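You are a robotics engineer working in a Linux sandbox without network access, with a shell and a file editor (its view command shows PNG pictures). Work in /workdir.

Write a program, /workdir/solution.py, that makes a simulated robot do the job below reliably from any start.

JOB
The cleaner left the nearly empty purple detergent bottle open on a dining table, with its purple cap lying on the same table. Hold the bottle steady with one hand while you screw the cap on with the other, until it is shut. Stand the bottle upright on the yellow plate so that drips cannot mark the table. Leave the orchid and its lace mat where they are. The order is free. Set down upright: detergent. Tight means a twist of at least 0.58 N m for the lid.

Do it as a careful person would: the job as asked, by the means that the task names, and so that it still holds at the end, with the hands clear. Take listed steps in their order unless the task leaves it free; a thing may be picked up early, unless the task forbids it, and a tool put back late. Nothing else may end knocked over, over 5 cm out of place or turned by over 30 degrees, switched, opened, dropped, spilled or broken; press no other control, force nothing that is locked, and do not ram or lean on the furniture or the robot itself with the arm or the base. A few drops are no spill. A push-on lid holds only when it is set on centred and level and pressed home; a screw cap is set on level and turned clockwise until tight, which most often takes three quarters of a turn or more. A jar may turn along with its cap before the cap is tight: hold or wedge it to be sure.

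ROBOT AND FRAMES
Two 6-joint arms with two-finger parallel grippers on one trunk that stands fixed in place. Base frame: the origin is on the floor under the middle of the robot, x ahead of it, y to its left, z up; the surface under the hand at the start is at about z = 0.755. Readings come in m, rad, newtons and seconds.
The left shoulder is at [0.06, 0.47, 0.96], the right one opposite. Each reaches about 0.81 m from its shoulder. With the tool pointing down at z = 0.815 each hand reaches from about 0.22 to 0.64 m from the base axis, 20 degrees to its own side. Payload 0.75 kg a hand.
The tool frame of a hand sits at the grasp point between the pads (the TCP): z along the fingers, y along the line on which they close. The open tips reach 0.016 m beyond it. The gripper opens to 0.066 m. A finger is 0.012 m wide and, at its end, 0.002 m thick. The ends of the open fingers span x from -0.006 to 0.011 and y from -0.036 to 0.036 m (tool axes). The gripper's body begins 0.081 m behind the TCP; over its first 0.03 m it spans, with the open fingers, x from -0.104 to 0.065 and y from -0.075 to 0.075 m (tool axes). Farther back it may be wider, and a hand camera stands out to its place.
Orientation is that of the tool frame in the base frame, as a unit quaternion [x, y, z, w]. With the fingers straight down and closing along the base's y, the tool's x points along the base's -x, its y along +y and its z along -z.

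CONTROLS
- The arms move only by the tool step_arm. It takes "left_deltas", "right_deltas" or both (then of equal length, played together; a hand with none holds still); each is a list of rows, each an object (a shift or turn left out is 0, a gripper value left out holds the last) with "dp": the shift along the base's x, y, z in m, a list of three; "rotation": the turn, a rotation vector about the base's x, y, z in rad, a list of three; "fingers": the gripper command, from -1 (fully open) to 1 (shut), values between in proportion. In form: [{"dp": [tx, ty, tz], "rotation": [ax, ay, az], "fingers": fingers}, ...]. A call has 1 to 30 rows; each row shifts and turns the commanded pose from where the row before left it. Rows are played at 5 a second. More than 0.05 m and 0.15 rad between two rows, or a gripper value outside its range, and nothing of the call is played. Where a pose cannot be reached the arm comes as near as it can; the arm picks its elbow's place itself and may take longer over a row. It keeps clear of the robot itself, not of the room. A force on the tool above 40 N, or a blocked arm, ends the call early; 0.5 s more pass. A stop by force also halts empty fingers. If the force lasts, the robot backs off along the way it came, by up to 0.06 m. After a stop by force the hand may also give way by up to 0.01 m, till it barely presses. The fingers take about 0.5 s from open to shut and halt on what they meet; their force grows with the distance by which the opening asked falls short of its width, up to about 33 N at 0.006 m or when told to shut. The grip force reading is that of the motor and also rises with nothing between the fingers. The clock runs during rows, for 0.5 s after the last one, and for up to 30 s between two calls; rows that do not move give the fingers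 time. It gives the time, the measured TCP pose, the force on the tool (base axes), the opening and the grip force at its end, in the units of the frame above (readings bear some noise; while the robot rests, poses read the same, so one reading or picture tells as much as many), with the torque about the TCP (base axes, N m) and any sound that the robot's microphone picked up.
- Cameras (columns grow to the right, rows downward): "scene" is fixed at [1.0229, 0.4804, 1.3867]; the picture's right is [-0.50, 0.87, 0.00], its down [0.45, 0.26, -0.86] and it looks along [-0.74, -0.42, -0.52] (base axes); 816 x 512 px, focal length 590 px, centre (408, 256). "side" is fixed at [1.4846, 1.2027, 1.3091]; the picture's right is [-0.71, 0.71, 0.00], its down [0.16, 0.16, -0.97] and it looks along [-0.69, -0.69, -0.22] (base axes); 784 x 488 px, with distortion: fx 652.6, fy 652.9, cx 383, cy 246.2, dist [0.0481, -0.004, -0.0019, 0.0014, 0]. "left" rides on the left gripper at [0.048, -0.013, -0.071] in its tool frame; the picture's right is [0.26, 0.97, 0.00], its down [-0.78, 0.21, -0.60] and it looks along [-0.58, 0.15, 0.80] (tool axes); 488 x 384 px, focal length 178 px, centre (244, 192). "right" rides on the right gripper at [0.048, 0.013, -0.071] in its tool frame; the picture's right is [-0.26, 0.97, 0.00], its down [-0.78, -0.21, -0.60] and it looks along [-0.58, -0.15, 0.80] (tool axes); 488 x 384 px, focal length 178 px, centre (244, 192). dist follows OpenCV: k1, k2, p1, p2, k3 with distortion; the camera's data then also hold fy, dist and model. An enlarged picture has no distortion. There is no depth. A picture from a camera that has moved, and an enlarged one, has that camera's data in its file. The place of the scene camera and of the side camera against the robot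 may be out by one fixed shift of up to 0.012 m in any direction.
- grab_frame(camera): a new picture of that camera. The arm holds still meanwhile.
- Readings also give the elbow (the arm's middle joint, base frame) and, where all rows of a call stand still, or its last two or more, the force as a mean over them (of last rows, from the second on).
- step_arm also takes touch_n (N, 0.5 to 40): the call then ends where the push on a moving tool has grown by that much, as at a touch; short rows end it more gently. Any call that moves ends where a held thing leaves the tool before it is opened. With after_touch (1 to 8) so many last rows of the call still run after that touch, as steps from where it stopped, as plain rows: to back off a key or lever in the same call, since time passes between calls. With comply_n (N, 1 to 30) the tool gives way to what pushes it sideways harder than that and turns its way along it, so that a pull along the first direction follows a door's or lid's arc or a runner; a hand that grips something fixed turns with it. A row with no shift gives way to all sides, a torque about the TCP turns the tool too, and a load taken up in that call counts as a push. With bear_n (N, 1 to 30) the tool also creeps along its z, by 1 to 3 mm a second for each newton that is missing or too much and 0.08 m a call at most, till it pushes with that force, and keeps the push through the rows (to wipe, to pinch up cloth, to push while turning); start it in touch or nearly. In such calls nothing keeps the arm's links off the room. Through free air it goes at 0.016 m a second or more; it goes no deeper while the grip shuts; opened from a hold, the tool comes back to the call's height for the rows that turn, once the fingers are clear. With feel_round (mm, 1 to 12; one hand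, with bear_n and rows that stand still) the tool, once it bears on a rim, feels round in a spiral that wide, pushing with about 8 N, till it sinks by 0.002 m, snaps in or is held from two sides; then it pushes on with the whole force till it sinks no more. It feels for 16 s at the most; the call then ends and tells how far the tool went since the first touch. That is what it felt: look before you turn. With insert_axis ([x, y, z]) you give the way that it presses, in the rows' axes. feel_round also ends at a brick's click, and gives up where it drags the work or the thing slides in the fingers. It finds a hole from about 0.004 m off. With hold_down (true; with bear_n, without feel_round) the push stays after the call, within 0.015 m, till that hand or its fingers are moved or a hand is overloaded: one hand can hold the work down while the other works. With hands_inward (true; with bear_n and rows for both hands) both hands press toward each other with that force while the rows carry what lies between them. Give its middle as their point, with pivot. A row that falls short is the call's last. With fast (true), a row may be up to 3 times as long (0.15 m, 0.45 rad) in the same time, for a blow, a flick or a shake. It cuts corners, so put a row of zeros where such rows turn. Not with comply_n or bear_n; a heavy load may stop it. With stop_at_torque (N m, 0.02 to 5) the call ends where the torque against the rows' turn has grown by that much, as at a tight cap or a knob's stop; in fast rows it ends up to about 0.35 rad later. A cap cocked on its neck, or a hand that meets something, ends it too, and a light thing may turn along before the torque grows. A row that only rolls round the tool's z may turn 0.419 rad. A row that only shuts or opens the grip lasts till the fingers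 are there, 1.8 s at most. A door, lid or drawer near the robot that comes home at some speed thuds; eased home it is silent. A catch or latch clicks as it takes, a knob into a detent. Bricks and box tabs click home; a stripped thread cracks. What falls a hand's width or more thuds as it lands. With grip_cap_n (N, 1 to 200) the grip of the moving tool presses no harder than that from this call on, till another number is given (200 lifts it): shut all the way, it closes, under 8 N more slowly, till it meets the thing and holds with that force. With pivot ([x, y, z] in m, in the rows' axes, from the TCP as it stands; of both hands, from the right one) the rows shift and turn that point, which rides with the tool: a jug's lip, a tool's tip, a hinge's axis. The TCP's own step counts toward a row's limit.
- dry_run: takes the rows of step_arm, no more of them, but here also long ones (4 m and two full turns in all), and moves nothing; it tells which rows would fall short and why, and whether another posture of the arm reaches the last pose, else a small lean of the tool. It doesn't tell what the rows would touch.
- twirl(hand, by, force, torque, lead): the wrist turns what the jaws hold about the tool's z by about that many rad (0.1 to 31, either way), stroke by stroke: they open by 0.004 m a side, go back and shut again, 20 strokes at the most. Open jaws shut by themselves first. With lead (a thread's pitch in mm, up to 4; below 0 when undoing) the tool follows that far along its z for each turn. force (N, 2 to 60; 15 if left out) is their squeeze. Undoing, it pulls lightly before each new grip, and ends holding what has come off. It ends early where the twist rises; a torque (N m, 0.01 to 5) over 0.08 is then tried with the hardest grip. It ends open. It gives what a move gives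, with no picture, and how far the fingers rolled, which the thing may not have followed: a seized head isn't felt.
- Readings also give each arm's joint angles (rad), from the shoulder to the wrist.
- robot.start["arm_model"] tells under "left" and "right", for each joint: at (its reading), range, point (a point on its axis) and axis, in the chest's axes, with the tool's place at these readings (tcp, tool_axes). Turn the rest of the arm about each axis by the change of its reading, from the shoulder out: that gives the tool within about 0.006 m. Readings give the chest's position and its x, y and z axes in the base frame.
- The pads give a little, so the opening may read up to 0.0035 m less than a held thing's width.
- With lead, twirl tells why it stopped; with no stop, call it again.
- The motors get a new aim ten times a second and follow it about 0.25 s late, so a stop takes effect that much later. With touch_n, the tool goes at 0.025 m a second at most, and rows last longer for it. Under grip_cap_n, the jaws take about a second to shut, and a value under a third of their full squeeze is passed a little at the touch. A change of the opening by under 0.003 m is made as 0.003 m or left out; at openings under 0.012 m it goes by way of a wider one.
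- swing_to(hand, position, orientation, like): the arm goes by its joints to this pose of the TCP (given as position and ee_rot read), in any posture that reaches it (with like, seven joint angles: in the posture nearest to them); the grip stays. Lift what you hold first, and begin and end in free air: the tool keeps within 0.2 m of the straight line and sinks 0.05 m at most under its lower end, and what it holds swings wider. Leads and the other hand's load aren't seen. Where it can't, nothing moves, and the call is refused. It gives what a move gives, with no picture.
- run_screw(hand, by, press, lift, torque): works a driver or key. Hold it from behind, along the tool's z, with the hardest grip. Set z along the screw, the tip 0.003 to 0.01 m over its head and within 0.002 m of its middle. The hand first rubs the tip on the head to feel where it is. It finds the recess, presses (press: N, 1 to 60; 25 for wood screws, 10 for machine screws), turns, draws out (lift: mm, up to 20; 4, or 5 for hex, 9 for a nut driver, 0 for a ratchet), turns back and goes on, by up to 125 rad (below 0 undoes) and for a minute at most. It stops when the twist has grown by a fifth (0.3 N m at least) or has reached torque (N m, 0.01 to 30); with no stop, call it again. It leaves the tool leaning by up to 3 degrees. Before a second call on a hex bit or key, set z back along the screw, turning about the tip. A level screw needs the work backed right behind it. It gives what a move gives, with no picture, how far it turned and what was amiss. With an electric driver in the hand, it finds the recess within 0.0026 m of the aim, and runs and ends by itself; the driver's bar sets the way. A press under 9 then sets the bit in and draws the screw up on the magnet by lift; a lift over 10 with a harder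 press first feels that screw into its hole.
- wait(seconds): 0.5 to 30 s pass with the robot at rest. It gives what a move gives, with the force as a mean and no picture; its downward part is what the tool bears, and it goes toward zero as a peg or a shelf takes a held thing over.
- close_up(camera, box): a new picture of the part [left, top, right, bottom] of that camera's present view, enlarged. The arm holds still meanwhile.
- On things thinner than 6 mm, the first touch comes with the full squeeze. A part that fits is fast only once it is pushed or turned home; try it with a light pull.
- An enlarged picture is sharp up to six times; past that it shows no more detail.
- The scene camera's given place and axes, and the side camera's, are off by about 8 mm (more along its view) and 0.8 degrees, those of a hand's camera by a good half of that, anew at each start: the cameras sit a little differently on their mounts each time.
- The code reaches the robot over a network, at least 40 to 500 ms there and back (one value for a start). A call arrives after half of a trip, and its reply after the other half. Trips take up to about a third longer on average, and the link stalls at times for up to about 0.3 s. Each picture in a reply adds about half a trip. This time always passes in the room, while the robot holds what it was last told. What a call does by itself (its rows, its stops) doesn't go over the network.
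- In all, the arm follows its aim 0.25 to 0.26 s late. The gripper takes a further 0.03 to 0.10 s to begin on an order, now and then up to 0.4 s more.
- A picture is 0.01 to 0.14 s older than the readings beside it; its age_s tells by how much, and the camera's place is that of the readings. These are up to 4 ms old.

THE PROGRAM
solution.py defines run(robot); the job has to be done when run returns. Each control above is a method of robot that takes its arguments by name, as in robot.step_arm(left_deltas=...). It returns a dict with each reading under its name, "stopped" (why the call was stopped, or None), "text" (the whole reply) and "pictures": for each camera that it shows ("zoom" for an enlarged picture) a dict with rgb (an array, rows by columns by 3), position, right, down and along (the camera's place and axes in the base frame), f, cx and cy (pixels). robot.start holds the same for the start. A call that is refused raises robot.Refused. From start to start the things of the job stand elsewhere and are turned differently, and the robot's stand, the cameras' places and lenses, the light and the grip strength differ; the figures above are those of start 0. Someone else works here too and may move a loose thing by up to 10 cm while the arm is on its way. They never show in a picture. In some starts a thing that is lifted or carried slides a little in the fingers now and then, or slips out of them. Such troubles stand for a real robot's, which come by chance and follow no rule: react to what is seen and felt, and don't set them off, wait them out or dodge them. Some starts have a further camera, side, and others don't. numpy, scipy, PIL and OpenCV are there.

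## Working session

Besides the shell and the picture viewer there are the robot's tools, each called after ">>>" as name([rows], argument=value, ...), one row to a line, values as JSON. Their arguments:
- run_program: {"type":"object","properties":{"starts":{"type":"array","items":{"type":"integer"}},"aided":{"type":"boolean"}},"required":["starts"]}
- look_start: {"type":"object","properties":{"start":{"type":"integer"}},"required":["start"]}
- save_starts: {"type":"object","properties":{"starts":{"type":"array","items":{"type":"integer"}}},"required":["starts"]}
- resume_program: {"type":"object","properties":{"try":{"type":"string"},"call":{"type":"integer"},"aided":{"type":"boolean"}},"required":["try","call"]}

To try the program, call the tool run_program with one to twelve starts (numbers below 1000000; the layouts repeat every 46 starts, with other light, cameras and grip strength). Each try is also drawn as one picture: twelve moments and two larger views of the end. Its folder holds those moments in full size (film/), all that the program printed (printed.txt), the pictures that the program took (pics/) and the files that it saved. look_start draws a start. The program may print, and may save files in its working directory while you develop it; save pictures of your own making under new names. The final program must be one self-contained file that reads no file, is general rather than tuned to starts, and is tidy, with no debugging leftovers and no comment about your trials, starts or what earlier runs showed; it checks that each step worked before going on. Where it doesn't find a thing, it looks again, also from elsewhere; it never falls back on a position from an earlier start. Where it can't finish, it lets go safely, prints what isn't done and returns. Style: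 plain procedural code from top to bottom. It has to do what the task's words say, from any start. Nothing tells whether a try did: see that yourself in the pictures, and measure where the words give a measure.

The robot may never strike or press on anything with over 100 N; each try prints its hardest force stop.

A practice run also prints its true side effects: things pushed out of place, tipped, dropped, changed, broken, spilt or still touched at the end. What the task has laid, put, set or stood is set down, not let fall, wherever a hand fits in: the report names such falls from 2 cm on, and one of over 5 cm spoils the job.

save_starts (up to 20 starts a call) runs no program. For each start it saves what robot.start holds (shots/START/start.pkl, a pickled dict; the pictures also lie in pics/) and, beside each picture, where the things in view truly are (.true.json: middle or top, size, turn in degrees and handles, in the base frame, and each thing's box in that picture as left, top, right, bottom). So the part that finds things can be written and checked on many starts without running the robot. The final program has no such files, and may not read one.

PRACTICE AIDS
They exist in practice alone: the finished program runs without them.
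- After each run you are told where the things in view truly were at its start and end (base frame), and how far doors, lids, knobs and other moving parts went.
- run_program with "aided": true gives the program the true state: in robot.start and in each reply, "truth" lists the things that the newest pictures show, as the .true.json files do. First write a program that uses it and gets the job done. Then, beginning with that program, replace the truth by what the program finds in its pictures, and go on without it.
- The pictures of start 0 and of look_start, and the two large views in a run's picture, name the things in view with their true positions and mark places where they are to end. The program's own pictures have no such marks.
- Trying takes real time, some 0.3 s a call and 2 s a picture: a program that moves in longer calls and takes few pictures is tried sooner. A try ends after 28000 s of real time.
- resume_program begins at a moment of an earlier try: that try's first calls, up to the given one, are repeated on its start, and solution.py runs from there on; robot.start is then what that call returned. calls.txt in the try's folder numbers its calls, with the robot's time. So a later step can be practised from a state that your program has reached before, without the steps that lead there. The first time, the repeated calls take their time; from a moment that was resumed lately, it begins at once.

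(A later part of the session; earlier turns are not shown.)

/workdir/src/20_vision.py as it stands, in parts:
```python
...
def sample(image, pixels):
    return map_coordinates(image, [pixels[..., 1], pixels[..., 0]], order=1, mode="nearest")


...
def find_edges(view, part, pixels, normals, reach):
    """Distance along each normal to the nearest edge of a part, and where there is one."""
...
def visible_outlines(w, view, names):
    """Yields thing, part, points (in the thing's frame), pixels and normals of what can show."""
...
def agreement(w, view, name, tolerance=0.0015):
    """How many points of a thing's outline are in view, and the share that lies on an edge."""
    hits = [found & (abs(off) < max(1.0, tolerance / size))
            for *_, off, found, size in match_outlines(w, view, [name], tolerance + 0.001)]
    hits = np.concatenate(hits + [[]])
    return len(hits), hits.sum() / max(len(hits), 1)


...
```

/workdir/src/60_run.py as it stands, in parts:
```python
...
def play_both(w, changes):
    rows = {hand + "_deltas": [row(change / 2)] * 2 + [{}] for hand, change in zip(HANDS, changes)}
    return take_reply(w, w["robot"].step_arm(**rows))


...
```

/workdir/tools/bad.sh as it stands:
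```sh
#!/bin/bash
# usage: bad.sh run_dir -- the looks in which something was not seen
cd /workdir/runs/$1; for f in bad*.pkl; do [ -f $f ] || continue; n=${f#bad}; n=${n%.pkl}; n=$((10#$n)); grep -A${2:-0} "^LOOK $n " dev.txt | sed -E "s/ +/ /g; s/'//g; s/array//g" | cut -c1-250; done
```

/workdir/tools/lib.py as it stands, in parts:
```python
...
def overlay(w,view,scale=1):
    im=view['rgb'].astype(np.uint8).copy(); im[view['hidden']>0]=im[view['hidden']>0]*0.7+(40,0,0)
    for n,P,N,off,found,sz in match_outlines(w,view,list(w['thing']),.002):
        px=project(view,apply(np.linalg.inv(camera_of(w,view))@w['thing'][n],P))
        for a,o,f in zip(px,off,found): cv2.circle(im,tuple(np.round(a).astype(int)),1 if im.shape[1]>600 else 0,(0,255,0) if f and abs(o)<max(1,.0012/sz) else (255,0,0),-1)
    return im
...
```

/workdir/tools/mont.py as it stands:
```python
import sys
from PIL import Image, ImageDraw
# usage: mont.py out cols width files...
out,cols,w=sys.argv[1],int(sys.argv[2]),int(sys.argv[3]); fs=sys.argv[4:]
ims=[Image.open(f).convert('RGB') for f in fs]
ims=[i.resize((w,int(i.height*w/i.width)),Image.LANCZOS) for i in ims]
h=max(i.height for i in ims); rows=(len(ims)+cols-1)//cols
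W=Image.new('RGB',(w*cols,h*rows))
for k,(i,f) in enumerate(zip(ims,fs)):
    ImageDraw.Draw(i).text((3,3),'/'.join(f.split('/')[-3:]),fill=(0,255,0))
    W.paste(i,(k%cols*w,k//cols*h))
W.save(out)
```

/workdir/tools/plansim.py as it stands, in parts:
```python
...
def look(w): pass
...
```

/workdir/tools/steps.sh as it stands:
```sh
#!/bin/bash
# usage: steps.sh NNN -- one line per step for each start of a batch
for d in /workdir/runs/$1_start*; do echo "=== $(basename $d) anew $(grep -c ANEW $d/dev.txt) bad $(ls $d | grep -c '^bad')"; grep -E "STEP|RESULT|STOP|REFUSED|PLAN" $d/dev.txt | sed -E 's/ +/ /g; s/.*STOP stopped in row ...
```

>>> run_program(starts=[4,7,8,10,11,12,13,14,15,16,17,18], aided=true)

```text
start 4: the program ran to its end; ended at 514 s after 506 calls; force stops 0; side effects: none; picture: runs/017_start4/film.png
truly, at the start (base frame, m): laundry detergent middle [0.502, -0.052, 0.869], turned -119.0 degrees; waffle plate middle [0.516, 0.304, 0.762], turned -135.0 degrees; lid middle [0.552, 0.127, 0.775], turned -135.0 degrees
truly, at the end (base frame, m): laundry detergent middle [0.517, 0.305, 0.873], turned -120.0 degrees; waffle plate middle [0.516, 0.304, 0.762], turned -135.0 degrees; lid middle [0.517, 0.305, 0.97], turned -81.0 degrees
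The cap is tight.
The bottle stands on the plate.

start 7: the program ran to its end; ended at 327 s after 334 calls; force stops 0; side effects: none; picture: runs/017_start7/film.png
truly, at the start (base frame, m): laundry detergent middle [0.46, -0.026, 0.869], turned -5.0 degrees; waffle plate middle [0.552, 0.339, 0.762], turned -135.0 degrees; lid middle [0.587, 0.163, 0.775], turned -135.0 degrees
truly, at the end (base frame, m): laundry detergent middle [0.55, 0.34, 0.873], turned -106.0 degrees; waffle plate middle [0.551, 0.34, 0.762], turned -135.0 degrees; lid middle [0.55, 0.34, 0.97], turned 19.0 degrees
The cap is tight.
The bottle stands on the plate.

start 8: the program ran to its end; ended at 428 s after 359 calls; force stops 0; side effects: none; picture: runs/017_start8/film.png
truly, at the start (base frame, m): laundry detergent middle [0.414, 0.018, 0.869], turned 69.0 degrees; waffle plate middle [0.481, 0.339, 0.762], turned -135.0 degrees; lid middle [0.516, 0.163, 0.775], turned -135.0 degrees
truly, at the end (base frame, m): laundry detergent middle [0.482, 0.34, 0.873], turned -105.0 degrees; waffle plate middle [0.481, 0.339, 0.762], turned -135.0 degrees; lid middle [0.482, 0.34, 0.97], turned 33.0 degrees
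The cap is tight.
The bottle stands on the plate.

start 10: the program ran to its end; ended at 744 s after 484 calls; force stops 0; side effects: none; picture: runs/017_start10/film.png
truly, at the start (base frame, m): laundry detergent middle [0.433, -0.021, 0.869], turned -131.0 degrees; waffle plate middle [0.481, 0.269, 0.762], turned -135.0 degrees; lid middle [0.516, 0.092, 0.775], turned -135.0 degrees
truly, at the end (base frame, m): laundry detergent middle [0.478, 0.272, 0.873], turned -104.0 degrees; waffle plate middle [0.477, 0.271, 0.762], turned -135.0 degrees; lid middle [0.478, 0.272, 0.97], turned 35.0 degrees
The cap is tight.
The bottle stands on the plate.

start 11: the program ran to its end; ended at 384 s after 360 calls; force stops 0; side effects: none; picture: runs/017_start11/film.png
truly, at the start (base frame, m): laundry detergent middle [0.457, -0.03, 0.869], turned 147.0 degrees; waffle plate middle [0.552, 0.339, 0.762], turned -135.0 degrees
truly, at the end (base frame, m): laundry detergent middle [0.552, 0.339, 0.873], turned -105.0 degrees; waffle plate middle [0.552, 0.339, 0.762], turned -135.0 degrees; lid middle [0.552, 0.339, 0.97], turned -34.0 degrees
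The cap is tight.
The bottle stands on the plate.

start 12: the program ran to its end; ended at 319 s after 334 calls; force stops 0; side effects: none; picture: runs/017_start12/film.png
truly, at the start (base frame, m): laundry detergent middle [0.47, 0.008, 0.869], turned -22.0 degrees; waffle plate middle [0.481, 0.339, 0.762], turned -135.0 degrees; lid middle [0.516, 0.163, 0.775], turned -135.0 degrees
truly, at the end (base frame, m): laundry detergent middle [0.482, 0.34, 0.873], turned -105.0 degrees; waffle plate middle [0.48, 0.34, 0.762], turned -135.0 degrees; lid middle [0.482, 0.34, 0.97], turned -52.0 degrees
The cap is tight.
The bottle stands on the plate.

start 13: the program ran to its end; ended at 571 s after 408 calls; force stops 0; side effects: none; picture: runs/017_start13/film.png
truly, at the start (base frame, m): laundry detergent middle [0.456, -0.025, 0.869], turned 69.0 degrees; waffle plate middle [0.552, 0.339, 0.762], turned -135.0 degrees; lid middle [0.587, 0.163, 0.775], turned -135.0 degrees
truly, at the end (base frame, m): laundry detergent middle [0.548, 0.341, 0.873], turned -105.0 degrees; waffle plate middle [0.549, 0.34, 0.762], turned -135.0 degrees; lid middle [0.548, 0.341, 0.97], turned 15.0 degrees
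The cap is tight.
The bottle stands on the plate.

start 14: the program ran to its end; ended at 462 s after 399 calls; force stops 0; side effects: none; picture: runs/017_start14/film.png
truly, at the start (base frame, m): laundry detergent middle [0.378, 0.006, 0.869], turned -26.0 degrees; waffle plate middle [0.481, 0.339, 0.762], turned -135.0 degrees; lid middle [0.516, 0.163, 0.775], turned -135.0 degrees
truly, at the end (base frame, m): laundry detergent middle [0.482, 0.34, 0.873], turned -105.0 degrees; waffle plate middle [0.48, 0.339, 0.762], turned -135.0 degrees; lid middle [0.482, 0.34, 0.97], turned 8.0 degrees
The cap is tight.
The bottle stands on the plate.

start 15: the program ran to its end; ended at 534 s after 536 calls; force stops 0; side effects: none; picture: runs/017_start15/film.png
truly, at the start (base frame, m): laundry detergent middle [0.453, -0.081, 0.869], turned -83.0 degrees; waffle plate middle [0.516, 0.304, 0.762], turned -135.0 degrees; lid middle [0.552, 0.127, 0.775], turned -135.0 degrees
truly, at the end (base frame, m): laundry detergent middle [0.518, 0.304, 0.873], turned -120.0 degrees; waffle plate middle [0.515, 0.304, 0.762], turned -135.0 degrees; lid middle [0.518, 0.304, 0.97], turned -51.0 degrees
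The cap is tight.
The bottle stands on the plate.

start 16: the program ran to its end; ended at 470 s after 422 calls; force stops 0; side effects: none; picture: runs/017_start16/film.png
truly, at the start (base frame, m): laundry detergent middle [0.429, -0.006, 0.869], turned 92.0 degrees; waffle plate middle [0.481, 0.269, 0.762], turned -135.0 degrees; lid middle [0.516, 0.092, 0.775], turned -135.0 degrees
truly, at the end (base frame, m): laundry detergent middle [0.483, 0.269, 0.873], turned -104.0 degrees; waffle plate middle [0.48, 0.269, 0.762], turned -135.0 degrees; lid middle [0.483, 0.269, 0.97], turned 31.0 degrees
The cap is tight.
The bottle stands on the plate.

start 17: the program ran to its end; ended at 376 s after 356 calls; force stops 0; side effects: none; picture: runs/017_start17/film.png
truly, at the start (base frame, m): laundry detergent middle [0.426, 0.021, 0.869], turned -19.0 degrees; waffle plate middle [0.516, 0.304, 0.762], turned -135.0 degrees; lid middle [0.552, 0.127, 0.775], turned -135.0 degrees
truly, at the end (base frame, m): laundry detergent middle [0.517, 0.306, 0.873], turned -106.0 degrees; waffle plate middle [0.516, 0.304, 0.762], turned -135.0 degrees; lid middle [0.517, 0.306, 0.97], turned 31.0 degrees
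The cap is tight.
The bottle stands on the plate.

start 18: the program ran to its end; ended at 939 s after 703 calls; force stops 5, the hardest at 40 N; side effects: laundry soap/cap on the floor; laundry soap/cap was dropped, not set down; picture: runs/017_start18/film.png
truly, at the start (base frame, m): laundry detergent middle [0.466, -0.078, 0.869], turned -145.0 degrees; waffle plate middle [0.481, 0.269, 0.762], turned -135.0 degrees; lid middle [0.516, 0.092, 0.775], turned -135.0 degrees
truly, at the end (base frame, m): laundry detergent middle [0.372, 0.099, 0.869], turned -95.0 degrees; waffle plate middle [0.479, 0.269, 0.762], turned -135.0 degrees
Not done: the cap is not screwed on tight.
Not done: the bottle is not on the plate.
```

```bash
cd /workdir; tools/steps.sh 017
```

```text
=== 017_start10 anew 8 bad 2
@stage_cap left 30 -100 .. @bring_bottle left 30 -53 .. @hold_bottle .. @put_cap_on .. line_up True seat False @put_cap_on .. line_up False line_up True ! 15 it sank and bears again, seat False @put_cap_on .. line_up False line_up True ! 15 it sank and bears again, seat True @screw_cap @screw_cap .. ! 12 torque grew by the amount tighten True @stand_on_plate left 0 -52 .. 
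=== 017_start11 anew 9 bad 0
@stage_cap left 10 -30 .. @bring_bottle left 30 -52 .. @hold_bottle .. @put_cap_on .. line_up True seat True @screw_cap ! 22 torque grew by the amount ! 4 torque grew by the amount @screw_cap .. ! 19 torque grew by the amount tighten True @stand_on_plate left 0 -41 .. 
=== 017_start12 anew 1 bad 0
@stage_cap left 0 -34 .. @bring_bottle left 20 -49 .. @hold_bottle .. @put_cap_on .. line_up True seat True @screw_cap @screw_cap .. ! 24 torque grew by the amount tighten True @stand_on_plate left 0 -45 .. 
=== 017_start13 anew 14 bad 4
@stage_cap left 10 -30 .. @bring_bottle left 30 -51 .. @bring_bottle left 0 -24 .. @hold_bottle .. @put_cap_on .. line_up True ! 15 it sank and bears again, seat True @screw_cap @screw_cap .. ! 13 torque grew by the amount tighten True @stand_on_plate left 0 -39 .. 
=== 017_start14 anew 1 bad 0
@stage_cap left 0 -35 .. @bring_bottle left 10 -56 .. @hold_bottle .. @put_cap_on .. line_up True ! 15 it sank and bears again, seat False @put_cap_on .. line_up True seat True @screw_cap @screw_cap .. ! 12 torque grew by the amount tighten True @stand_on_plate left 0 -46 .. 
=== 017_start15 anew 7 bad 0
@stage_cap left 10 -35 .. @bring_bottle left 40 -54 .. @hold_bottle .. @put_cap_on .. line_up False line_up False line_up True seat True @screw_cap @screw_cap .. ! 22 torque grew by the amount tighten False @screw_cap .. ! 3 torque grew by the amount tighten True @stand_on_plate left 10 -41 .. 
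=== 017_start16 anew 8 bad 1
@stage_cap left 30 -70 .. @bring_bottle left 20 -53 .. @bring_bottle left 0 -63 .. @hold_bottle .. @put_cap_on .. line_up False line_up True seat True @screw_cap @screw_cap .. ! 12 torque grew by the amount tighten True @stand_on_plate left 0 -48 .. 
=== 017_start17 anew 10 bad 4
@stage_cap left 10 -35 .. @bring_bottle left 10 -51 .. @hold_bottle .. @put_cap_on .. line_up True seat True @screw_cap @screw_cap .. ! 12 torque grew by the amount tighten True @stand_on_plate left 0 -43 .. 
=== 017_start18 anew 113 bad 68
@stage_cap left 10 -40 .. @bring_bottle right 40 44 .. @hold_bottle .. @put_cap_on .. line_up False line_up False line_up False line_up False ! 5 force on the tool passed i ! 4 force on the tool passed i @put_cap_on reach_for False @put_cap_on reach_for False @put_cap_on reach_for False @put_cap_on reach_for False @put_cap_on reach_for False @put_cap_on reach_for False @put_cap_on reach_for False @put_cap_on . pinch False @put_cap_on reach_for False @put_cap_on reach_for False @put_cap_on .. line_up False ! 13 force on the tool passed line_up False line_up False ! 4 force on the tool passed i line_up False ! 2 force on the tool passed i @stage_cap none none @bring_bottle left 0 -56 reach_for False @bring_bottle left 0 -53 .. @hold_bottle .. @put_cap_on reach_for False @put_cap_on reach_for False 
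=== 017_start4 anew 7 bad 0
@stage_cap left 10 -35 .. @bring_bottle left 40 -50 .. @hold_bottle .. @put_cap_on .. line_up True seat True @screw_cap @screw_cap .. ! 27 torque grew by the amount tighten False ! 3 torque grew by the amount tighten False @screw_cap .. ! 3 torque grew by the amount tighten True @stand_on_plate left 10 -42 .. 
=== 017_start7 anew 2 bad 0
@stage_cap left 10 -30 .. @bring_bottle left 30 -51 .. @hold_bottle .. @put_cap_on .. line_up True seat True @screw_cap @screw_cap .. ! 13 torque grew by the amount tighten True @stand_on_plate left 0 -40 .. 
=== 017_start8 anew 1 bad 0
@stage_cap left 0 -34 .. @bring_bottle left 10 -37 .. @hold_bottle .. @put_cap_on .. line_up True seat True @screw_cap @screw_cap .. ! 12 torque grew by the amount tighten True @stand_on_plate left 0 -45 .. 
```

```bash
cd /workdir && sed -n '/STEP put_cap_on/,$p' runs/017_start18/dev.txt | grep -E "LOOK|REL|step_arm|RESULT|STEP|^ +cap|ANEW" | sed -E "s/ +/ /g; s/'//g; s/ M \[[^]]*\]//; s/step_arm //" | cut -c1-190 | head -90
```

```text
STEP put_cap_on
 #125 left 6 [ 63.3 0.5 -107.2] t 126.6 p [390.8 270.6 987.8] F [-10.5 6.5 -3.7] w 0.0661 0.1 
LOOK 24 reach_for seen [bottle, cap, plate] sighted [left, scene] held [] s(c90:0.93 p268:1.00 b153:0.67) l(c99:0.95 p251:1.00 b119:0.88)
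 cap [480.1 265.9 758.7] yaw 1 lean 0.0 | true [484. 269. 779.] off [-3.9 -3.1 -0.3] yaw -128.0 tilt 0 [0.759, 0.799]
 #128 left 6 [ 67.1 -0.9 -106. ] t 128.8 p [458.2 269.5 881.9] F [-12.3 6.9 -1.3] w 0.0661 0.1 
LOOK 25 reach_for seen [bottle, cap, plate] sighted [left, scene] held [] s(c90:0.92 p263:1.00 b151:0.70) l(c147:0.95 p276:1.00 b79:1.00)
 cap [480.1 265.8 758.8] yaw 1 lean 0.0 | true [484. 269. 779.] off [-3.9 -3.2 -0.2] yaw -128.0 tilt 0 [0.759, 0.799]
 #131 left 3 [ 25.6 -0.2 -41.9] t 130.4 p [483. 269.4 839.6] F [-14.8 6.7 1.4] w 0.0661 0.1 
LOOK 26 reach_for seen [bottle, cap, plate] sighted [left, scene] held [] s(c57:0.88 p193:1.00 b149:0.70) l(c206:0.94 p202:1.00 b32:1.00)
 cap [480.1 265.7 758.9] yaw 1 lean 0.0 | true [484. 269. 779.] off [-3.9 -3.3 -0.1] yaw -128.0 tilt 0 [0.759, 0.799]
 #134 left 4 [ 1. -0.3 -10.9] t 132.1 p [484.5 269.4 829.6] F [-7.5 4.6 3.5] w 0.0661 0.1 
LOOK 27 reach_for seen [bottle, cap, plate] sighted [left, scene] held [] s(c32:0.84 p187:1.00 b148:0.70) l(c220:0.95 p191:1.00 b29:1.00)
 cap [480.1 265.7 759. ] yaw 1 lean 0.0 | true [484. 269. 779.] off [-3.9 -3.3 0. ] yaw -128.0 tilt 0 [0.759, 0.799]
 #137 left 3 [-0.2 -0.4 -7. ] t 133.7 p [487.5 267.9 825. ] F [ 2.3 -1.8 5. ] w 0.0661 0.1 
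 #138 left 3 [-2.5 0.6 -3.5] t 134.8 p [485.9 268.5 821.1] F [ 1.1 -0.1 4.4] w 0.0661 0.1 
 #139 left 8 [ -1.7 0.2 -30.8] t 137.0 p [483.9 269.7 790.9] F [ 3.8 -2.1 4. ] w 0.0661 0.1 
 RESULT reach_for True
 #140 left 2 [0 0 0] {grip_cap_n: 200} [1.0] t 138.2 p [483.9 269.8 790.8] F [ 0.9 -0.1 7.9] w 0.0556 32.6 
 RESULT pinch True
 #141 left 23 [ 0. 0. 259.] t 143.4 p [ 484.9 268.6 1031.7] F [-3.6 2.4 -8.9] w 0.0556 32.9 
 #142 left 3 [ 0. 2.1 17.9] t 144.6 p [ 486.9 268.3 1047.3] F [ 0.7 -0.6 -8.7] w 0.0556 33.5 
 #143 left 26 [ -85.1 -180.3 6.8] t 150.4 p [ 400.9 91.5 1071.7] F [-16.4 19. -11.8] w 0.0556 32.7 
 ANEW
LOOK 28 look_closely seen [bottle, cap, plate] sighted [left, scene] held [cap] s(c35:0.91 p266:1.00 b151:0.70) l(c147:0.48 p23:1.00 b245:0.73)
 cap [ 398. 89.4 1038.9] yaw 64 lean 4.7 | true [ 400. 93. 1059.] off [-3.4 -2.8 -0.2] yaw -63.0 tilt 3 [1.037, 1.082]
 REL cap on neck [32.1 -4.4 57.3] lean [-2.7 -1.1] cap in hand [-1.2 -0.2 31.6] [-0.5 2. ] tool lean [-1.7 -3.4]
LOOK 29 zoom seen [bottle, cap, plate] sighted [left, scene] held [cap] s(c187:1.00 p0:0.00 b445:0.91) l(c139:0.49 p23:1.00 b245:0.73)
 cap [ 397.2 90.3 1039.5] yaw 64 lean 3.0 | true [ 400. 93. 1059.] off [-3.7 -3.2 0.5] yaw -63.0 tilt 3 [1.037, 1.082]
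 #147 left 6 [ -5.6 -2. -23.5] t 153.8 p [ 395.8 85.7 1030.8] F [ 21.2 -24.4 11.3] w 0.0556 32.6 
 #148 left 6 [-20.3 9.6 -4. ] t 155.6 p [ 376.4 96.8 1029.4] F [ 18. -20.6 7.9] w 0.0556 32.5 
 #149 left 2 [-1.5 -1.1 -3.8] t 156.5 p [ 375.1 96.3 1025.7] F [ 16.8 -19.5 8.3] w 0.0556 33.7 
 #150 left 2 [-1.9 -0.1 -3. ] t 157.5 p [ 372.6 95.9 1023. ] F [ 17.8 -20.1 7.4] w 0.0556 32.7 
 ANEW
LOOK 30 look_closely seen [bottle, plate] sighted [left, scene] held [cap] s(c15:0.60 p265:1.00 b137:0.66) l(c119:0.49 p0:0.00 b189:0.82)
 cap [367.1 93.3 992.7] yaw 65 lean 0.9 | true [ 371. 97. 1011.] off [-3.7 -3.9 1.7] yaw -63.0 tilt 2 [0.99, 1.032]
 REL cap on neck [ 2. -1.7 10.2] lean [ 0.6 -1. ] cap in hand [-0.9 -0.2 31.6] [-0.2 1.4] tool lean [ 1.5 -2.4]
LOOK 31 zoom seen [bottle, plate] sighted [left, scene] held [cap] s(c107:1.00 p0:0.00 b381:0.91) l(c122:0.46 p0:0.00 b187:0.78)
 cap [367. 93.4 992.2] yaw 65 lean 1.4 | true [ 371. 97. 1011.] off [-3.7 -4. 1.2] yaw -63.0 tilt 2 [0.99, 1.033]
 #154 left 3 [-0.6 1.7 -3. ] t 160.2 p [ 371.2 97. 1019.8] F [ 15.4 -20.3 7. ] w 0.0556 33.1 
 ANEW
LOOK 32 look_closely seen [bottle, cap, plate] sighted [left, scene] held [cap] s(c16:0.62 p266:1.00 b138:0.66) l(c120:0.57 p0:0.00 b180:0.81)
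 cap [366.2 94.2 989.4] yaw 64 lean 0.5 | true [ 370. 98. 1008.] off [-3.7 -3.9 1.4] yaw -63.0 tilt 1 [0.987, 1.029]
 REL cap on neck [ 1.1 -0.7 7. ] lean [ 0.2 -0.6] cap in hand [-1.2 -0.1 31.7] [-0.2 0.8] tool lean [ 0.8 -1.5]
LOOK 33 zoom seen [bottle, cap, plate] sighted [left, scene] held [cap] s(c110:0.95 p0:0.00 b383:0.92) l(c123:0.58 p0:0.00 b186:0.78)
 cap [366.1 94.5 988.8] yaw 64 lean 0.9 | true [ 370. 98. 1008.] off [-3.7 -3.8 0.8] yaw -63.0 tilt 1 [0.987, 1.029]
 #158 left 2 [-1.2 1. -2.9] t 162.7 p [ 370.5 97.9 1017.3] F [ 16. -19.1 5.6] w 0.0556 33.1 
 ANEW
LOOK 34 look_closely seen [bottle, plate] sighted [left, scene] held [cap] s(c14:0.71 p268:1.00 b135:0.67) l(c118:0.56 p0:0.00 b186:0.81)
 cap [365.5 95.1 986.8] yaw 64 lean 0.5 | true [ 369. 99. 1005.] off [-3.5 -4.1 1.8] yaw -63.0 tilt 1 [0.985, 1.026]
 REL cap on neck [0.5 0.1 4.3] lean [ 0.1 -0.6] cap in hand [-1.2 -0. 31.7] [-0.1 0.2] tool lean [ 0.5 -1.1]
LOOK 35 zoom seen [bottle, plate] sighted [left, scene] held [cap] s(c110:0.90 p0:0.00 b380:0.92) l(c115:0.51 p0:0.00 b186:0.81)
 cap [365.5 95.4 986.2] yaw 64 lean 0.9 | true [ 369. 99. 1005.] off [-3.4 -3.9 1.2] yaw -63.0 tilt 1 [0.985, 1.026]
 RESULT line_up False
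 #162 left 4 [ 0. 0. 31.8] t 165.6 p [ 369.6 99. 1054.5] F [-7.1 9.6 -9.3] w 0.0556 33.4 
 #163 left 4 [ 33.5 -10.1 -1.5] t 167.0 p [ 401.8 88.6 1061.8] F [-19. 20.7 -14.2] w 0.0556 33.0 
 ANEW
LOOK 36 look_closely seen [bottle, cap, plate] sighted [left, scene] held [cap] s(c32:0.34 p268:1.00 b139:0.68) l(c193:0.64 p15:0.93 b221:0.72)
 cap [ 412.5 85.3 1032.4] yaw 65 lean 34.0 | true [ 401. 90. 1050.] off [ 0.5 -6.7 -1. ] yaw -63.0 tilt 1 [1.029, 1.071]
 REL cap on neck [47. -9.9 49.4] lean [-31.2 -4.9] cap in hand [-12.2 -8.9 28.9] [27.6 14.6] tool lean [-0.2 0.8]
LOOK 37 zoom seen [bottle, cap, plate] sighted [left, scene] held [cap] s(c166:0.36 p0:0.00 b419:0.93) l(c192:0.63 p15:0.93 b219:0.71)
 cap [ 412.3 85.1 1031.6] yaw 64 lean 33.1 | true [ 401. 90. 1050.] off [ 0.5 -6.7 -1.7] yaw -63.0 tilt 1 [1.029, 1.071]
 #167 left 30 [ -3.5 5.2 -10.4] t 175.3 p [ 394.1 97. 1051.3] F [ 0.2 -0.1 1.7] w 0.0556 33.3 
 #168 left 6 [-0.6 0.9 -1.7] t 177.1 p [ 393.2 98.7 1042.3] F [ 5.6 -4.9 2.5] w 0.0556 32.8 
 #169 left 11 [-8.8 -2.4 -7.2] t 179.9 p [ 386.8 100. 1028.3] F [ 15.9 -10.9 2.9] w 0.0556 32.7 
 #170 left 6 [-10.7 -1.3 -3.7] t 181.7 p [ 373.7 99.4 1019.3] F [ 25.1 -20.3 5.4] w 0.0556 33.5 
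LOOK 38 look_closely seen [bottle, cap, plate] sighted [left, scene] held [cap] s(c27:0.33 p266:1.00 b115:0.61) l(c243:0.84 p157:0.99 b36:0.83)
 cap [367.6 93.8 989.9] yaw 56 lean 1.8 | true [ 367. 100. 1011.] off [ 1.2 -6.4 -1.1] yaw -69.0 tilt 34 [0.974, 1.047]
 REL cap on neck [ 3.2 -1.7 8. ] lean [ 0.8 -0.9] cap in hand [-12. -9.7 27.8] [28.5 14.2] tool lean [32.3 3.6]
LOOK 39 zoom seen [bottle, cap, plate] sighted [left, scene] held [cap] s(c142:0.46 p0:0.00 b272:0.91) l(c249:0.85 p157:0.99 b37:0.86)
 cap [368.2 93.8 989.8] yaw 56 lean 1.7 | true [ 367. 100. 1011.] off [ 1.5 -6.7 -1.2] yaw -69.0 tilt 34 [0.974, 1.047]
 #174 left 4 [-3. 2. -3.] t 183.7 p [ 372.4 100.6 1019.1] F [ 16.4 -14. 2.8] w 0.0556 33.0 
LOOK 40 look_closely seen [bottle, cap, plate] sighted [left, scene] held [cap] s(c23:0.22 p267:1.00 b114:0.64) l(c245:0.82 p154:0.99 b32:0.94)
 cap [367.3 94.9 990.5] yaw 55 lean 0.4 | true [ 366. 101. 1011.] off [ 1.4 -6.2 -0.5] yaw -70.0 tilt 33 [0.975, 1.047]
 REL cap on neck [ 3.2 -1.2 7.8] lean [-1. -0.8] cap in hand [-12.5 -9.7 27.3] [29.6 14.2] tool lean [31.8 3.6]
LOOK 41 zoom seen [bottle, cap, plate] sighted [left, scene] held [cap] s(c131:0.41 p0:0.00 b290:0.90) l(c251:0.84 p155:0.99 b33:0.88)
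 cap [368. 94.5 989.4] yaw 55 lean 1.5 | true [ 366. 101. 1011.] off [ 1.7 -6.9 -1.7] yaw -70.0 tilt 33 [0.975, 1.047]
 #178 left 3 [-2.3 1.5 -3.1] t 185.6 p [ 369.3 102. 1019.6] F [ 24.2 -20.3 9.9] w 0.0556 33.0 
 ANEW
LOOK 42 look_closely seen [bottle, cap, plate] sighted [left, scene] held [cap] s(c30:0.43 p266:1.00 b116:0.60) l(c241:0.83 p158:1.00 b36:0.64)
 cap [364.2 95.6 990.4] yaw 55 lean 0.9 | true [ 363. 102. 1011.] off [ 0.9 -6.4 -0.6] yaw -70.0 tilt 34 [0.976, 1.047]
 REL cap on neck [ 0.6 -0.6 8.4] lean [-1.4 -0.4] cap in hand [-12.9 -9.6 27. ] [30.3 14.1] tool lean [31.8 4.6]
LOOK 43 zoom seen [bottle, cap, plate] sighted [left, scene] held [cap] s(c143:0.44 p0:0.00 b300:0.90) l(c239:0.83 p159:0.99 b32:0.62)
 cap [364.6 95.6 989.8] yaw 55 lean 1.6 | true [ 363. 102. 1011.] off [ 1.1 -6.7 -1.2] yaw -70.0 tilt 34 [0.976, 1.047]
 #182 left 3 [ 0.8 0.7 -3.1] t 188.4 p [ 369.6 102.3 1019.7] F [ 18.6 -14.5 6.7] w 0.0556 33.4 
 ANEW
LOOK 44 look_closely seen [bottle, cap, plate] sighted [left, scene] held [cap] s(c33:0.45 p264:1.00 b116:0.63) l(c225:0.81 p167:1.00 b39:0.72)
 cap [364.1 96.8 991.4] yaw 56 lean 0.6 | true [ 363. 102. 1012.] off [ 0.9 -5.1 -0.6] yaw -69.0 tilt 35 [0.976, 1.048]
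 REL cap on neck [ 0.4 1.2 10.4] lean [-1. 0.3] cap in hand [-13.1 -8.8 26.8] [31. 14.4] tool lean [32.9 5.6]
LOOK 45 zoom seen [bottle, cap, plate] sighted [left, scene] held [cap] s(c157:0.50 p0:0.00 b296:0.91) l(c224:0.81 p167:1.00 b40:0.75)
 cap [364.8 97.3 991.5] yaw 56 lean 1.0 | true [ 363. 102. 1012.] off [ 1.5 -4.7 -0.5] yaw -69.0 tilt 35 [0.976, 1.048]
```

View /workdir/runs/017_start18/film.png

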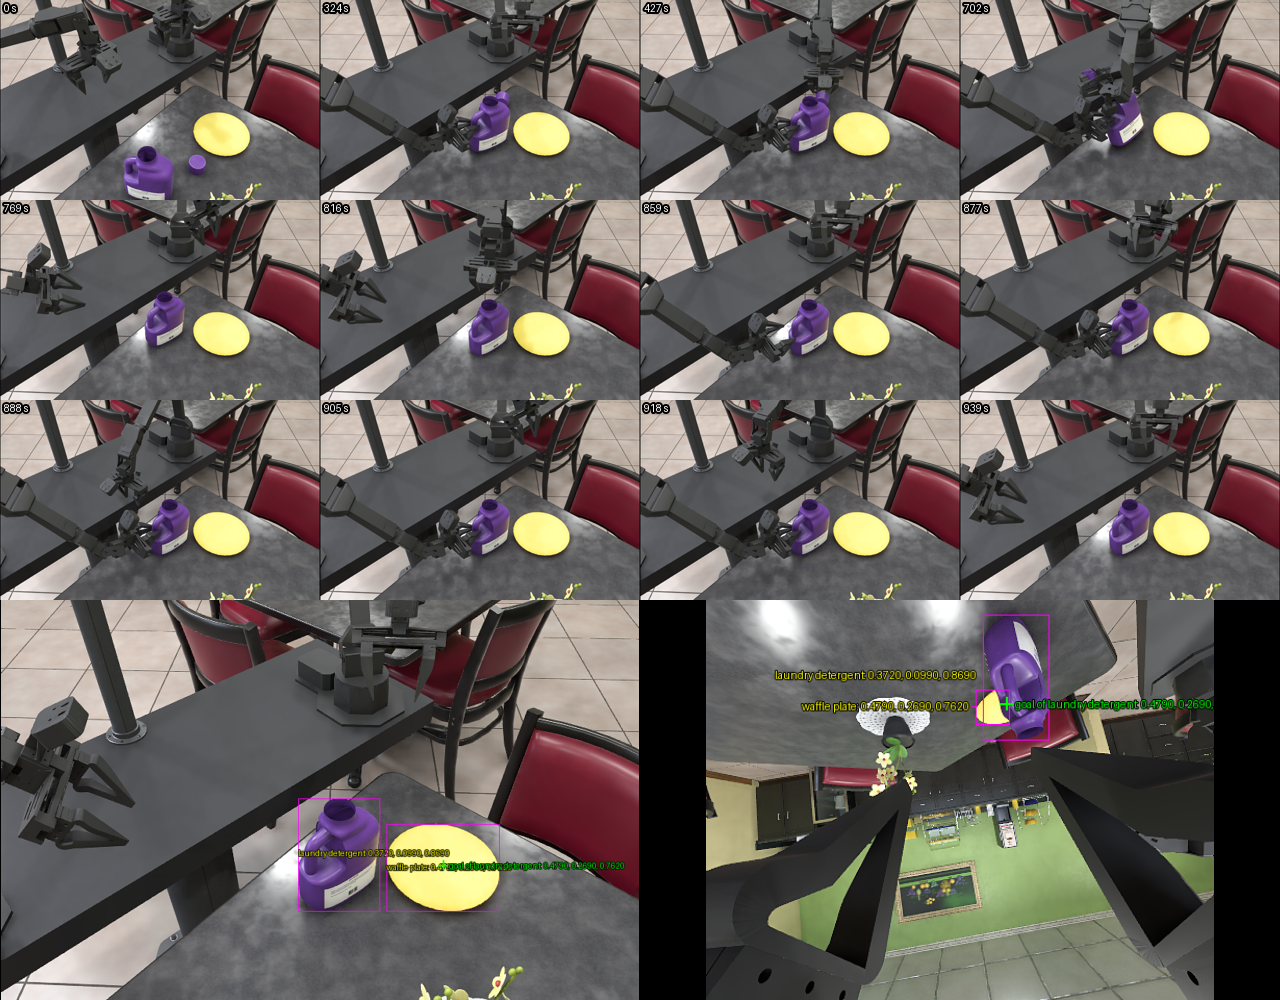

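```bash
cd /workdir && python3 tools/mont.py /tmp/m.png 1 1700 runs/017_start18/look29.jpg runs/017_start18/look35.jpg; ls runs/017_start18 | grep bad | head -5
```

```text
bad102.pkl
bad106.pkl
bad109.pkl
bad119.pkl
bad121.pkl
```

View /tmp/m.png

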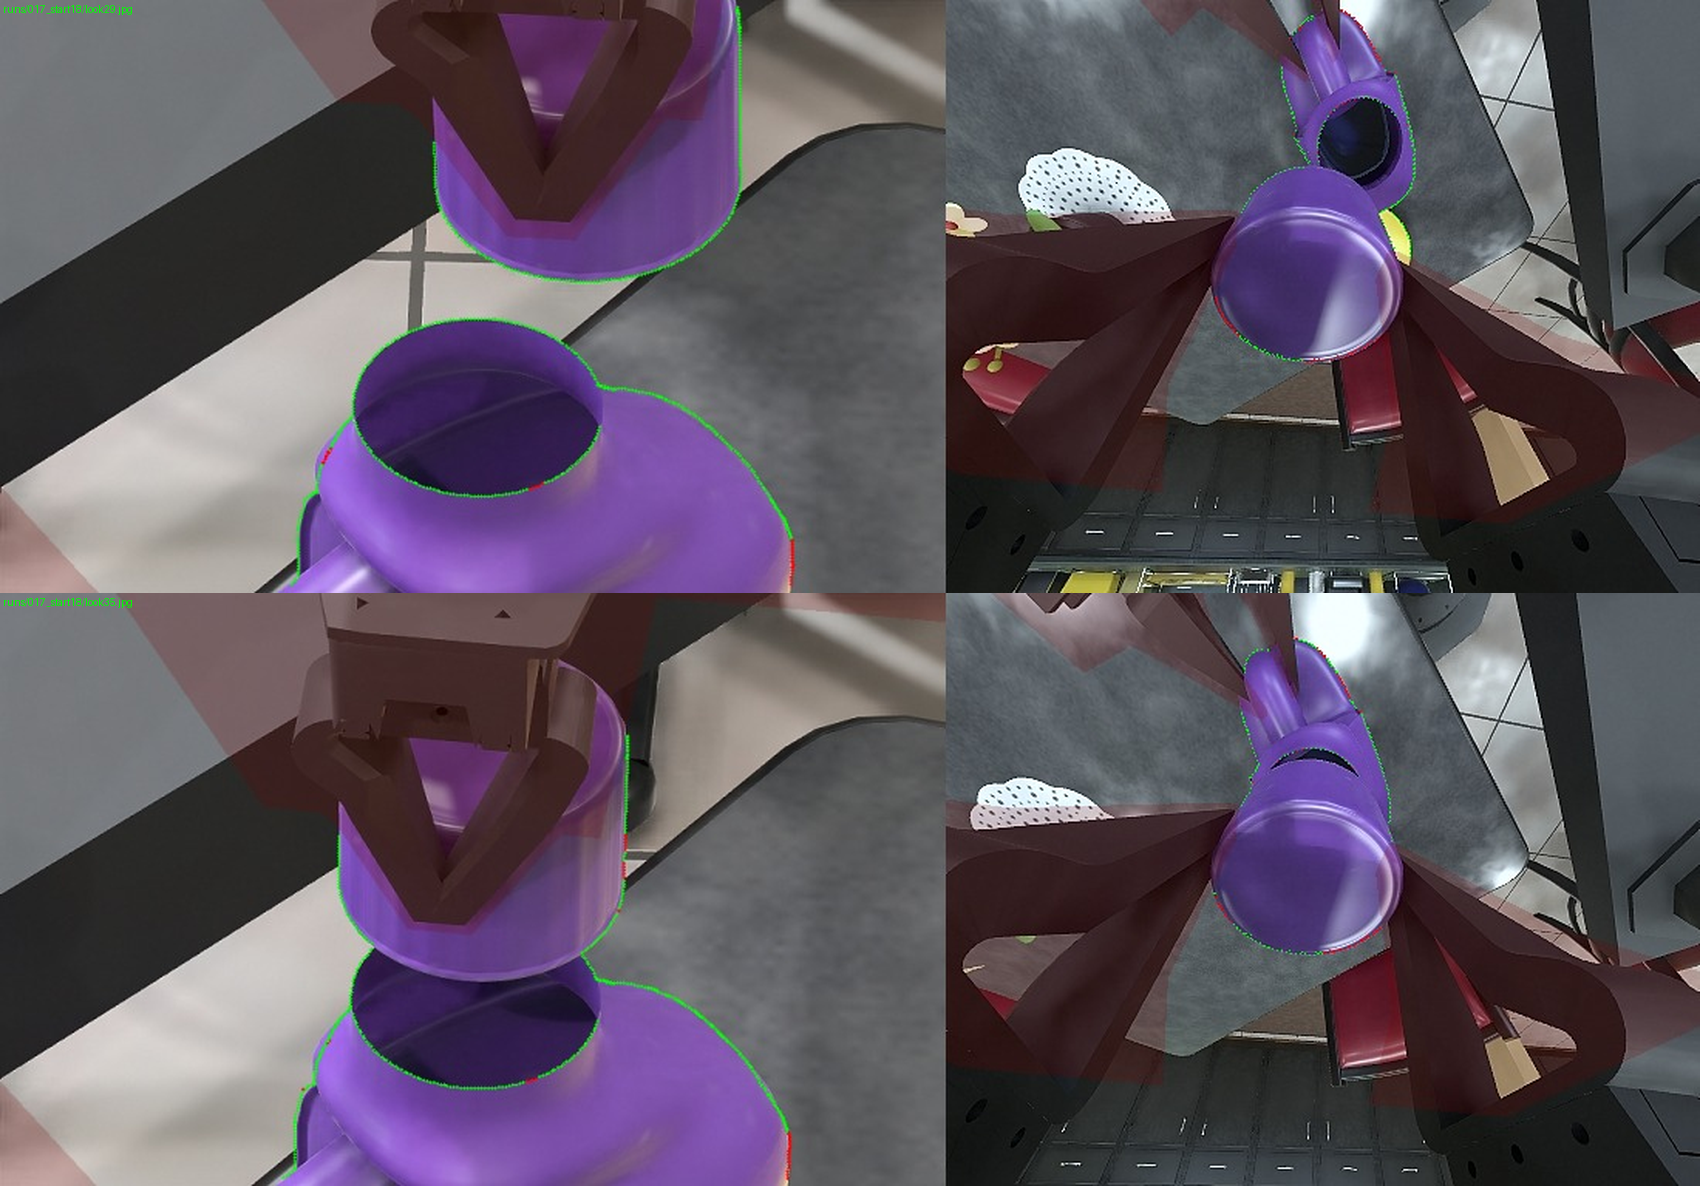

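```bash
cd /workdir && for s in 10 13 16 17; do echo "== $s"; tools/bad.sh 017_start$s 0; done; cat > tools/replay.py <<'E'
exec(open('/workdir/tools/lib.py').read())
def load(path):
    w,pics,tr=pickle.load(open(path,'rb'))
    class R:
        start={'arm_model':w['arm_model']}
        def grab_frame(s,camera): return {'pictures':next(p for p in pics if camera in p)}
    w['robot']=R(); return w,tr
def line(w,views): return ' '.join(v['eye'][0] + '(' + ' '.join(n[0] + '%d:%.2f' % agreement(w, v, n) for n in w['thing']) + ')' for v in views)
E
cat > /tmp/d.py <<'E'
exec(open('/workdir/tools/replay.py').read())
w,tr=load('/workdir/runs/017_start18/bad34.pkl')
views=look(w); print(line(w,views))
v=views[1]
for name,part,P,px,N in visible_outlines(w,v,['cap']):
    off,found=find_edges(v,'cap',px,N,7)
    for k in range(0,len(px),7):
        st=np.arange(-10,7,2.)
        L=px[k]+st[:,None]*N[k]
        print(px[k].round(),'%.1f'%off[k],int(found[k]),' '.join('%3d,%3d,%3d'%tuple(sample(v['rgb'][...,c],p[None])[0] for c in range(3)) for p in L))
im=v['rgb'][100:260,150:320].astype(np.uint8); o=overlay(w,v)[100:260,150:320]; m=((v['colour']['cap'][100:260,150:320]>.18)*255).astype(np.uint8)
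cv2.imwrite('/tmp/m.png',cv2.resize(np.hstack([im,o,np.dstack([m]*3)]),None,fx=3.2,fy=3.2,interpolation=cv2.INTER_NEAREST)[...,::-1])
E
python3 /tmp/d.py
```

```text
== 10
LOOK 7 carry seen [bottle, cap, plate] sighted [right, scene] held [cap] s(c36:0.94 p143:1.00 b248:0.83) l(c93:0.51 p0:0.00 b75:0.68) r(c18:1.00 p65:1.00 b140:0.82)
LOOK 8 carry seen [bottle, cap, plate] sighted [right, scene] held [cap] s(c34:1.00 p211:1.00 b246:0.85) l(c99:0.38 p0:0.00 b95:0.52) r(c23:0.52 p65:1.00 b173:0.86)
== 13
LOOK 30 carry seen [bottle, cap, plate] sighted [left, scene] held [bottle] s(p240:1.00 b173:0.59 c81:0.95) l(p0:0.00 b279:0.91 c0:0.00) r(p0:0.00 b102:0.46 c0:0.00)
LOOK 31 carry seen [bottle, cap, plate] sighted [left, scene] held [bottle] s(p240:1.00 b168:0.57 c81:0.95) l(p12:1.00 b288:0.87 c0:0.00) r(p0:0.00 b89:0.53 c0:0.00)
LOOK 42 reach_for seen [cap, plate] sighted [left, scene] held [] s(b0:0.00 c34:0.91 p187:1.00) l(b0:0.00 c203:0.98 p216:1.00)
LOOK 43 reach_for seen [cap, plate] sighted [left, scene] held [] s(c24:0.83 p178:1.00 b0:0.00) l(c214:0.97 p205:1.00 b0:0.00)
== 16
LOOK 7 carry seen [bottle, cap, plate] sighted [right, scene] held [cap] s(b223:0.87 c67:0.96 p170:1.00) l(b105:0.33 c131:0.56 p0:0.00) r(b120:0.79 c0:0.00 p51:1.00)
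== 17
LOOK 52 find_things seen [plate] sighted [left, scene] held [] s(p287:0.92 b213:0.29) l(p83:0.98 b343:0.52)
LOOK 53 find_things seen [plate] sighted [left, scene] held [] s(p292:0.78 b249:0.39) l(p182:1.00 b173:0.31)
LOOK 54 find_things seen [plate] sighted [left] held [] s(p292:0.75 b246:0.41) l(p210:0.96 b179:0.37)
LOOK 55 find_things seen [plate] sighted [] held [] s(p293:0.79 b245:0.37) l(p0:0.00 b182:0.51)
s(c14:0.71 p268:1.00 b135:0.67) l(c118:0.56 p0:0.00 b186:0.81)
[278. 217.] -5.8 0 112, 97,156 104, 92,147 145,143,185 198,202,234 164,162,201  86, 76,122  84, 86,104  83, 90, 95  80, 87, 91
[222. 231.] 0.7 1  71, 50,110  71, 51,111  70, 50,110  69, 50,108  71, 51,110  90, 74,128  97, 96,119  83, 91, 95  92,100,102
[189. 216.] 0.7 1  65, 47,101  64, 46, 99  63, 48, 99  74, 62,107  91, 81,124  62, 53, 90  81, 85, 98  81, 89, 92  89, 98,102
[175. 197.] -3.7 1  64, 47,101  63, 48, 98  83, 74,116 100, 93,130  55, 45, 85  60, 56, 85  84, 87, 97  82, 89, 93  86, 94, 99
[197. 126.] -0.2 1  93, 67,153  95, 69,156  96, 70,157 100, 75,158  98, 77,151  95, 90,127  83, 89, 94  74, 80, 84  74, 80, 85
[269. 225.] -6.2 0 121,110,163 111,100,151 163,162,200 190,195,226 159,154,196  87, 81,119  81, 86, 95  79, 86, 90  83, 90, 94
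[250. 232.] -5.9 0 111,101,151 114,106,155 124,120,162 190,192,227 197,195,229  78, 73,111  93,101,107  92,101,104  80, 90, 93
[229. 233.] -0.0 1  71, 50,111  70, 50,110  69, 49,110  72, 52,114  69, 52,111  75, 69,104  86, 93, 99  78, 87, 90  84, 93, 96
[209. 229.] 0.3 1  66, 47,104  65, 47,102  64, 46,101  65, 47,102  68, 52,103  70, 64, 97  83, 89, 96  87, 94, 98  85, 93, 97
[190. 218.] -0.6 1  63, 46, 99  63, 46, 98  65, 51,100  73, 62,107  69, 56,100  76, 72, 99  80, 87, 92  78, 85, 88  81, 87, 91
[177. 202.] -7.1 1  63, 46, 97  63, 50, 96  90, 83,121  98, 91,128  62, 52, 92  65, 61, 88  87, 94,101  86, 93, 98  82, 88, 93
[229. 233.] -0.1 1  71, 50,111  70, 50,111  69, 49,110  72, 52,113  71, 53,112  76, 70,105  86, 93, 99  78, 86, 89  83, 92, 95
[209. 229.] 0.3 1  66, 47,104  65, 47,102  64, 46,101  65, 47,102  68, 51,103  70, 63, 96  83, 89, 96  86, 94, 97  85, 93, 97
[190. 218.] -0.6 1  63, 47, 99  63, 46, 98  65, 51,100  73, 61,106  69, 56,100  75, 71, 98  80, 87, 92  76, 84, 87  80, 87, 90
[177. 202.] -7.5 1  64, 47, 98  64, 51, 97  89, 83,121  93, 87,124  62, 53, 93  66, 63, 90  87, 93,101  86, 93, 98  82, 89, 93
[273. 223.] -6.4 0 117,103,159 106, 96,147 168,167,204 190,194,226 116,111,152 107,101,137  84, 89, 97  82, 89, 94  78, 85, 89
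[254. 231.] -5.7 0 129,120,168 129,121,167 140,137,177 206,210,243 210,208,237  79, 72,112  93,100,106  89, 98,100  86, 95, 98
```

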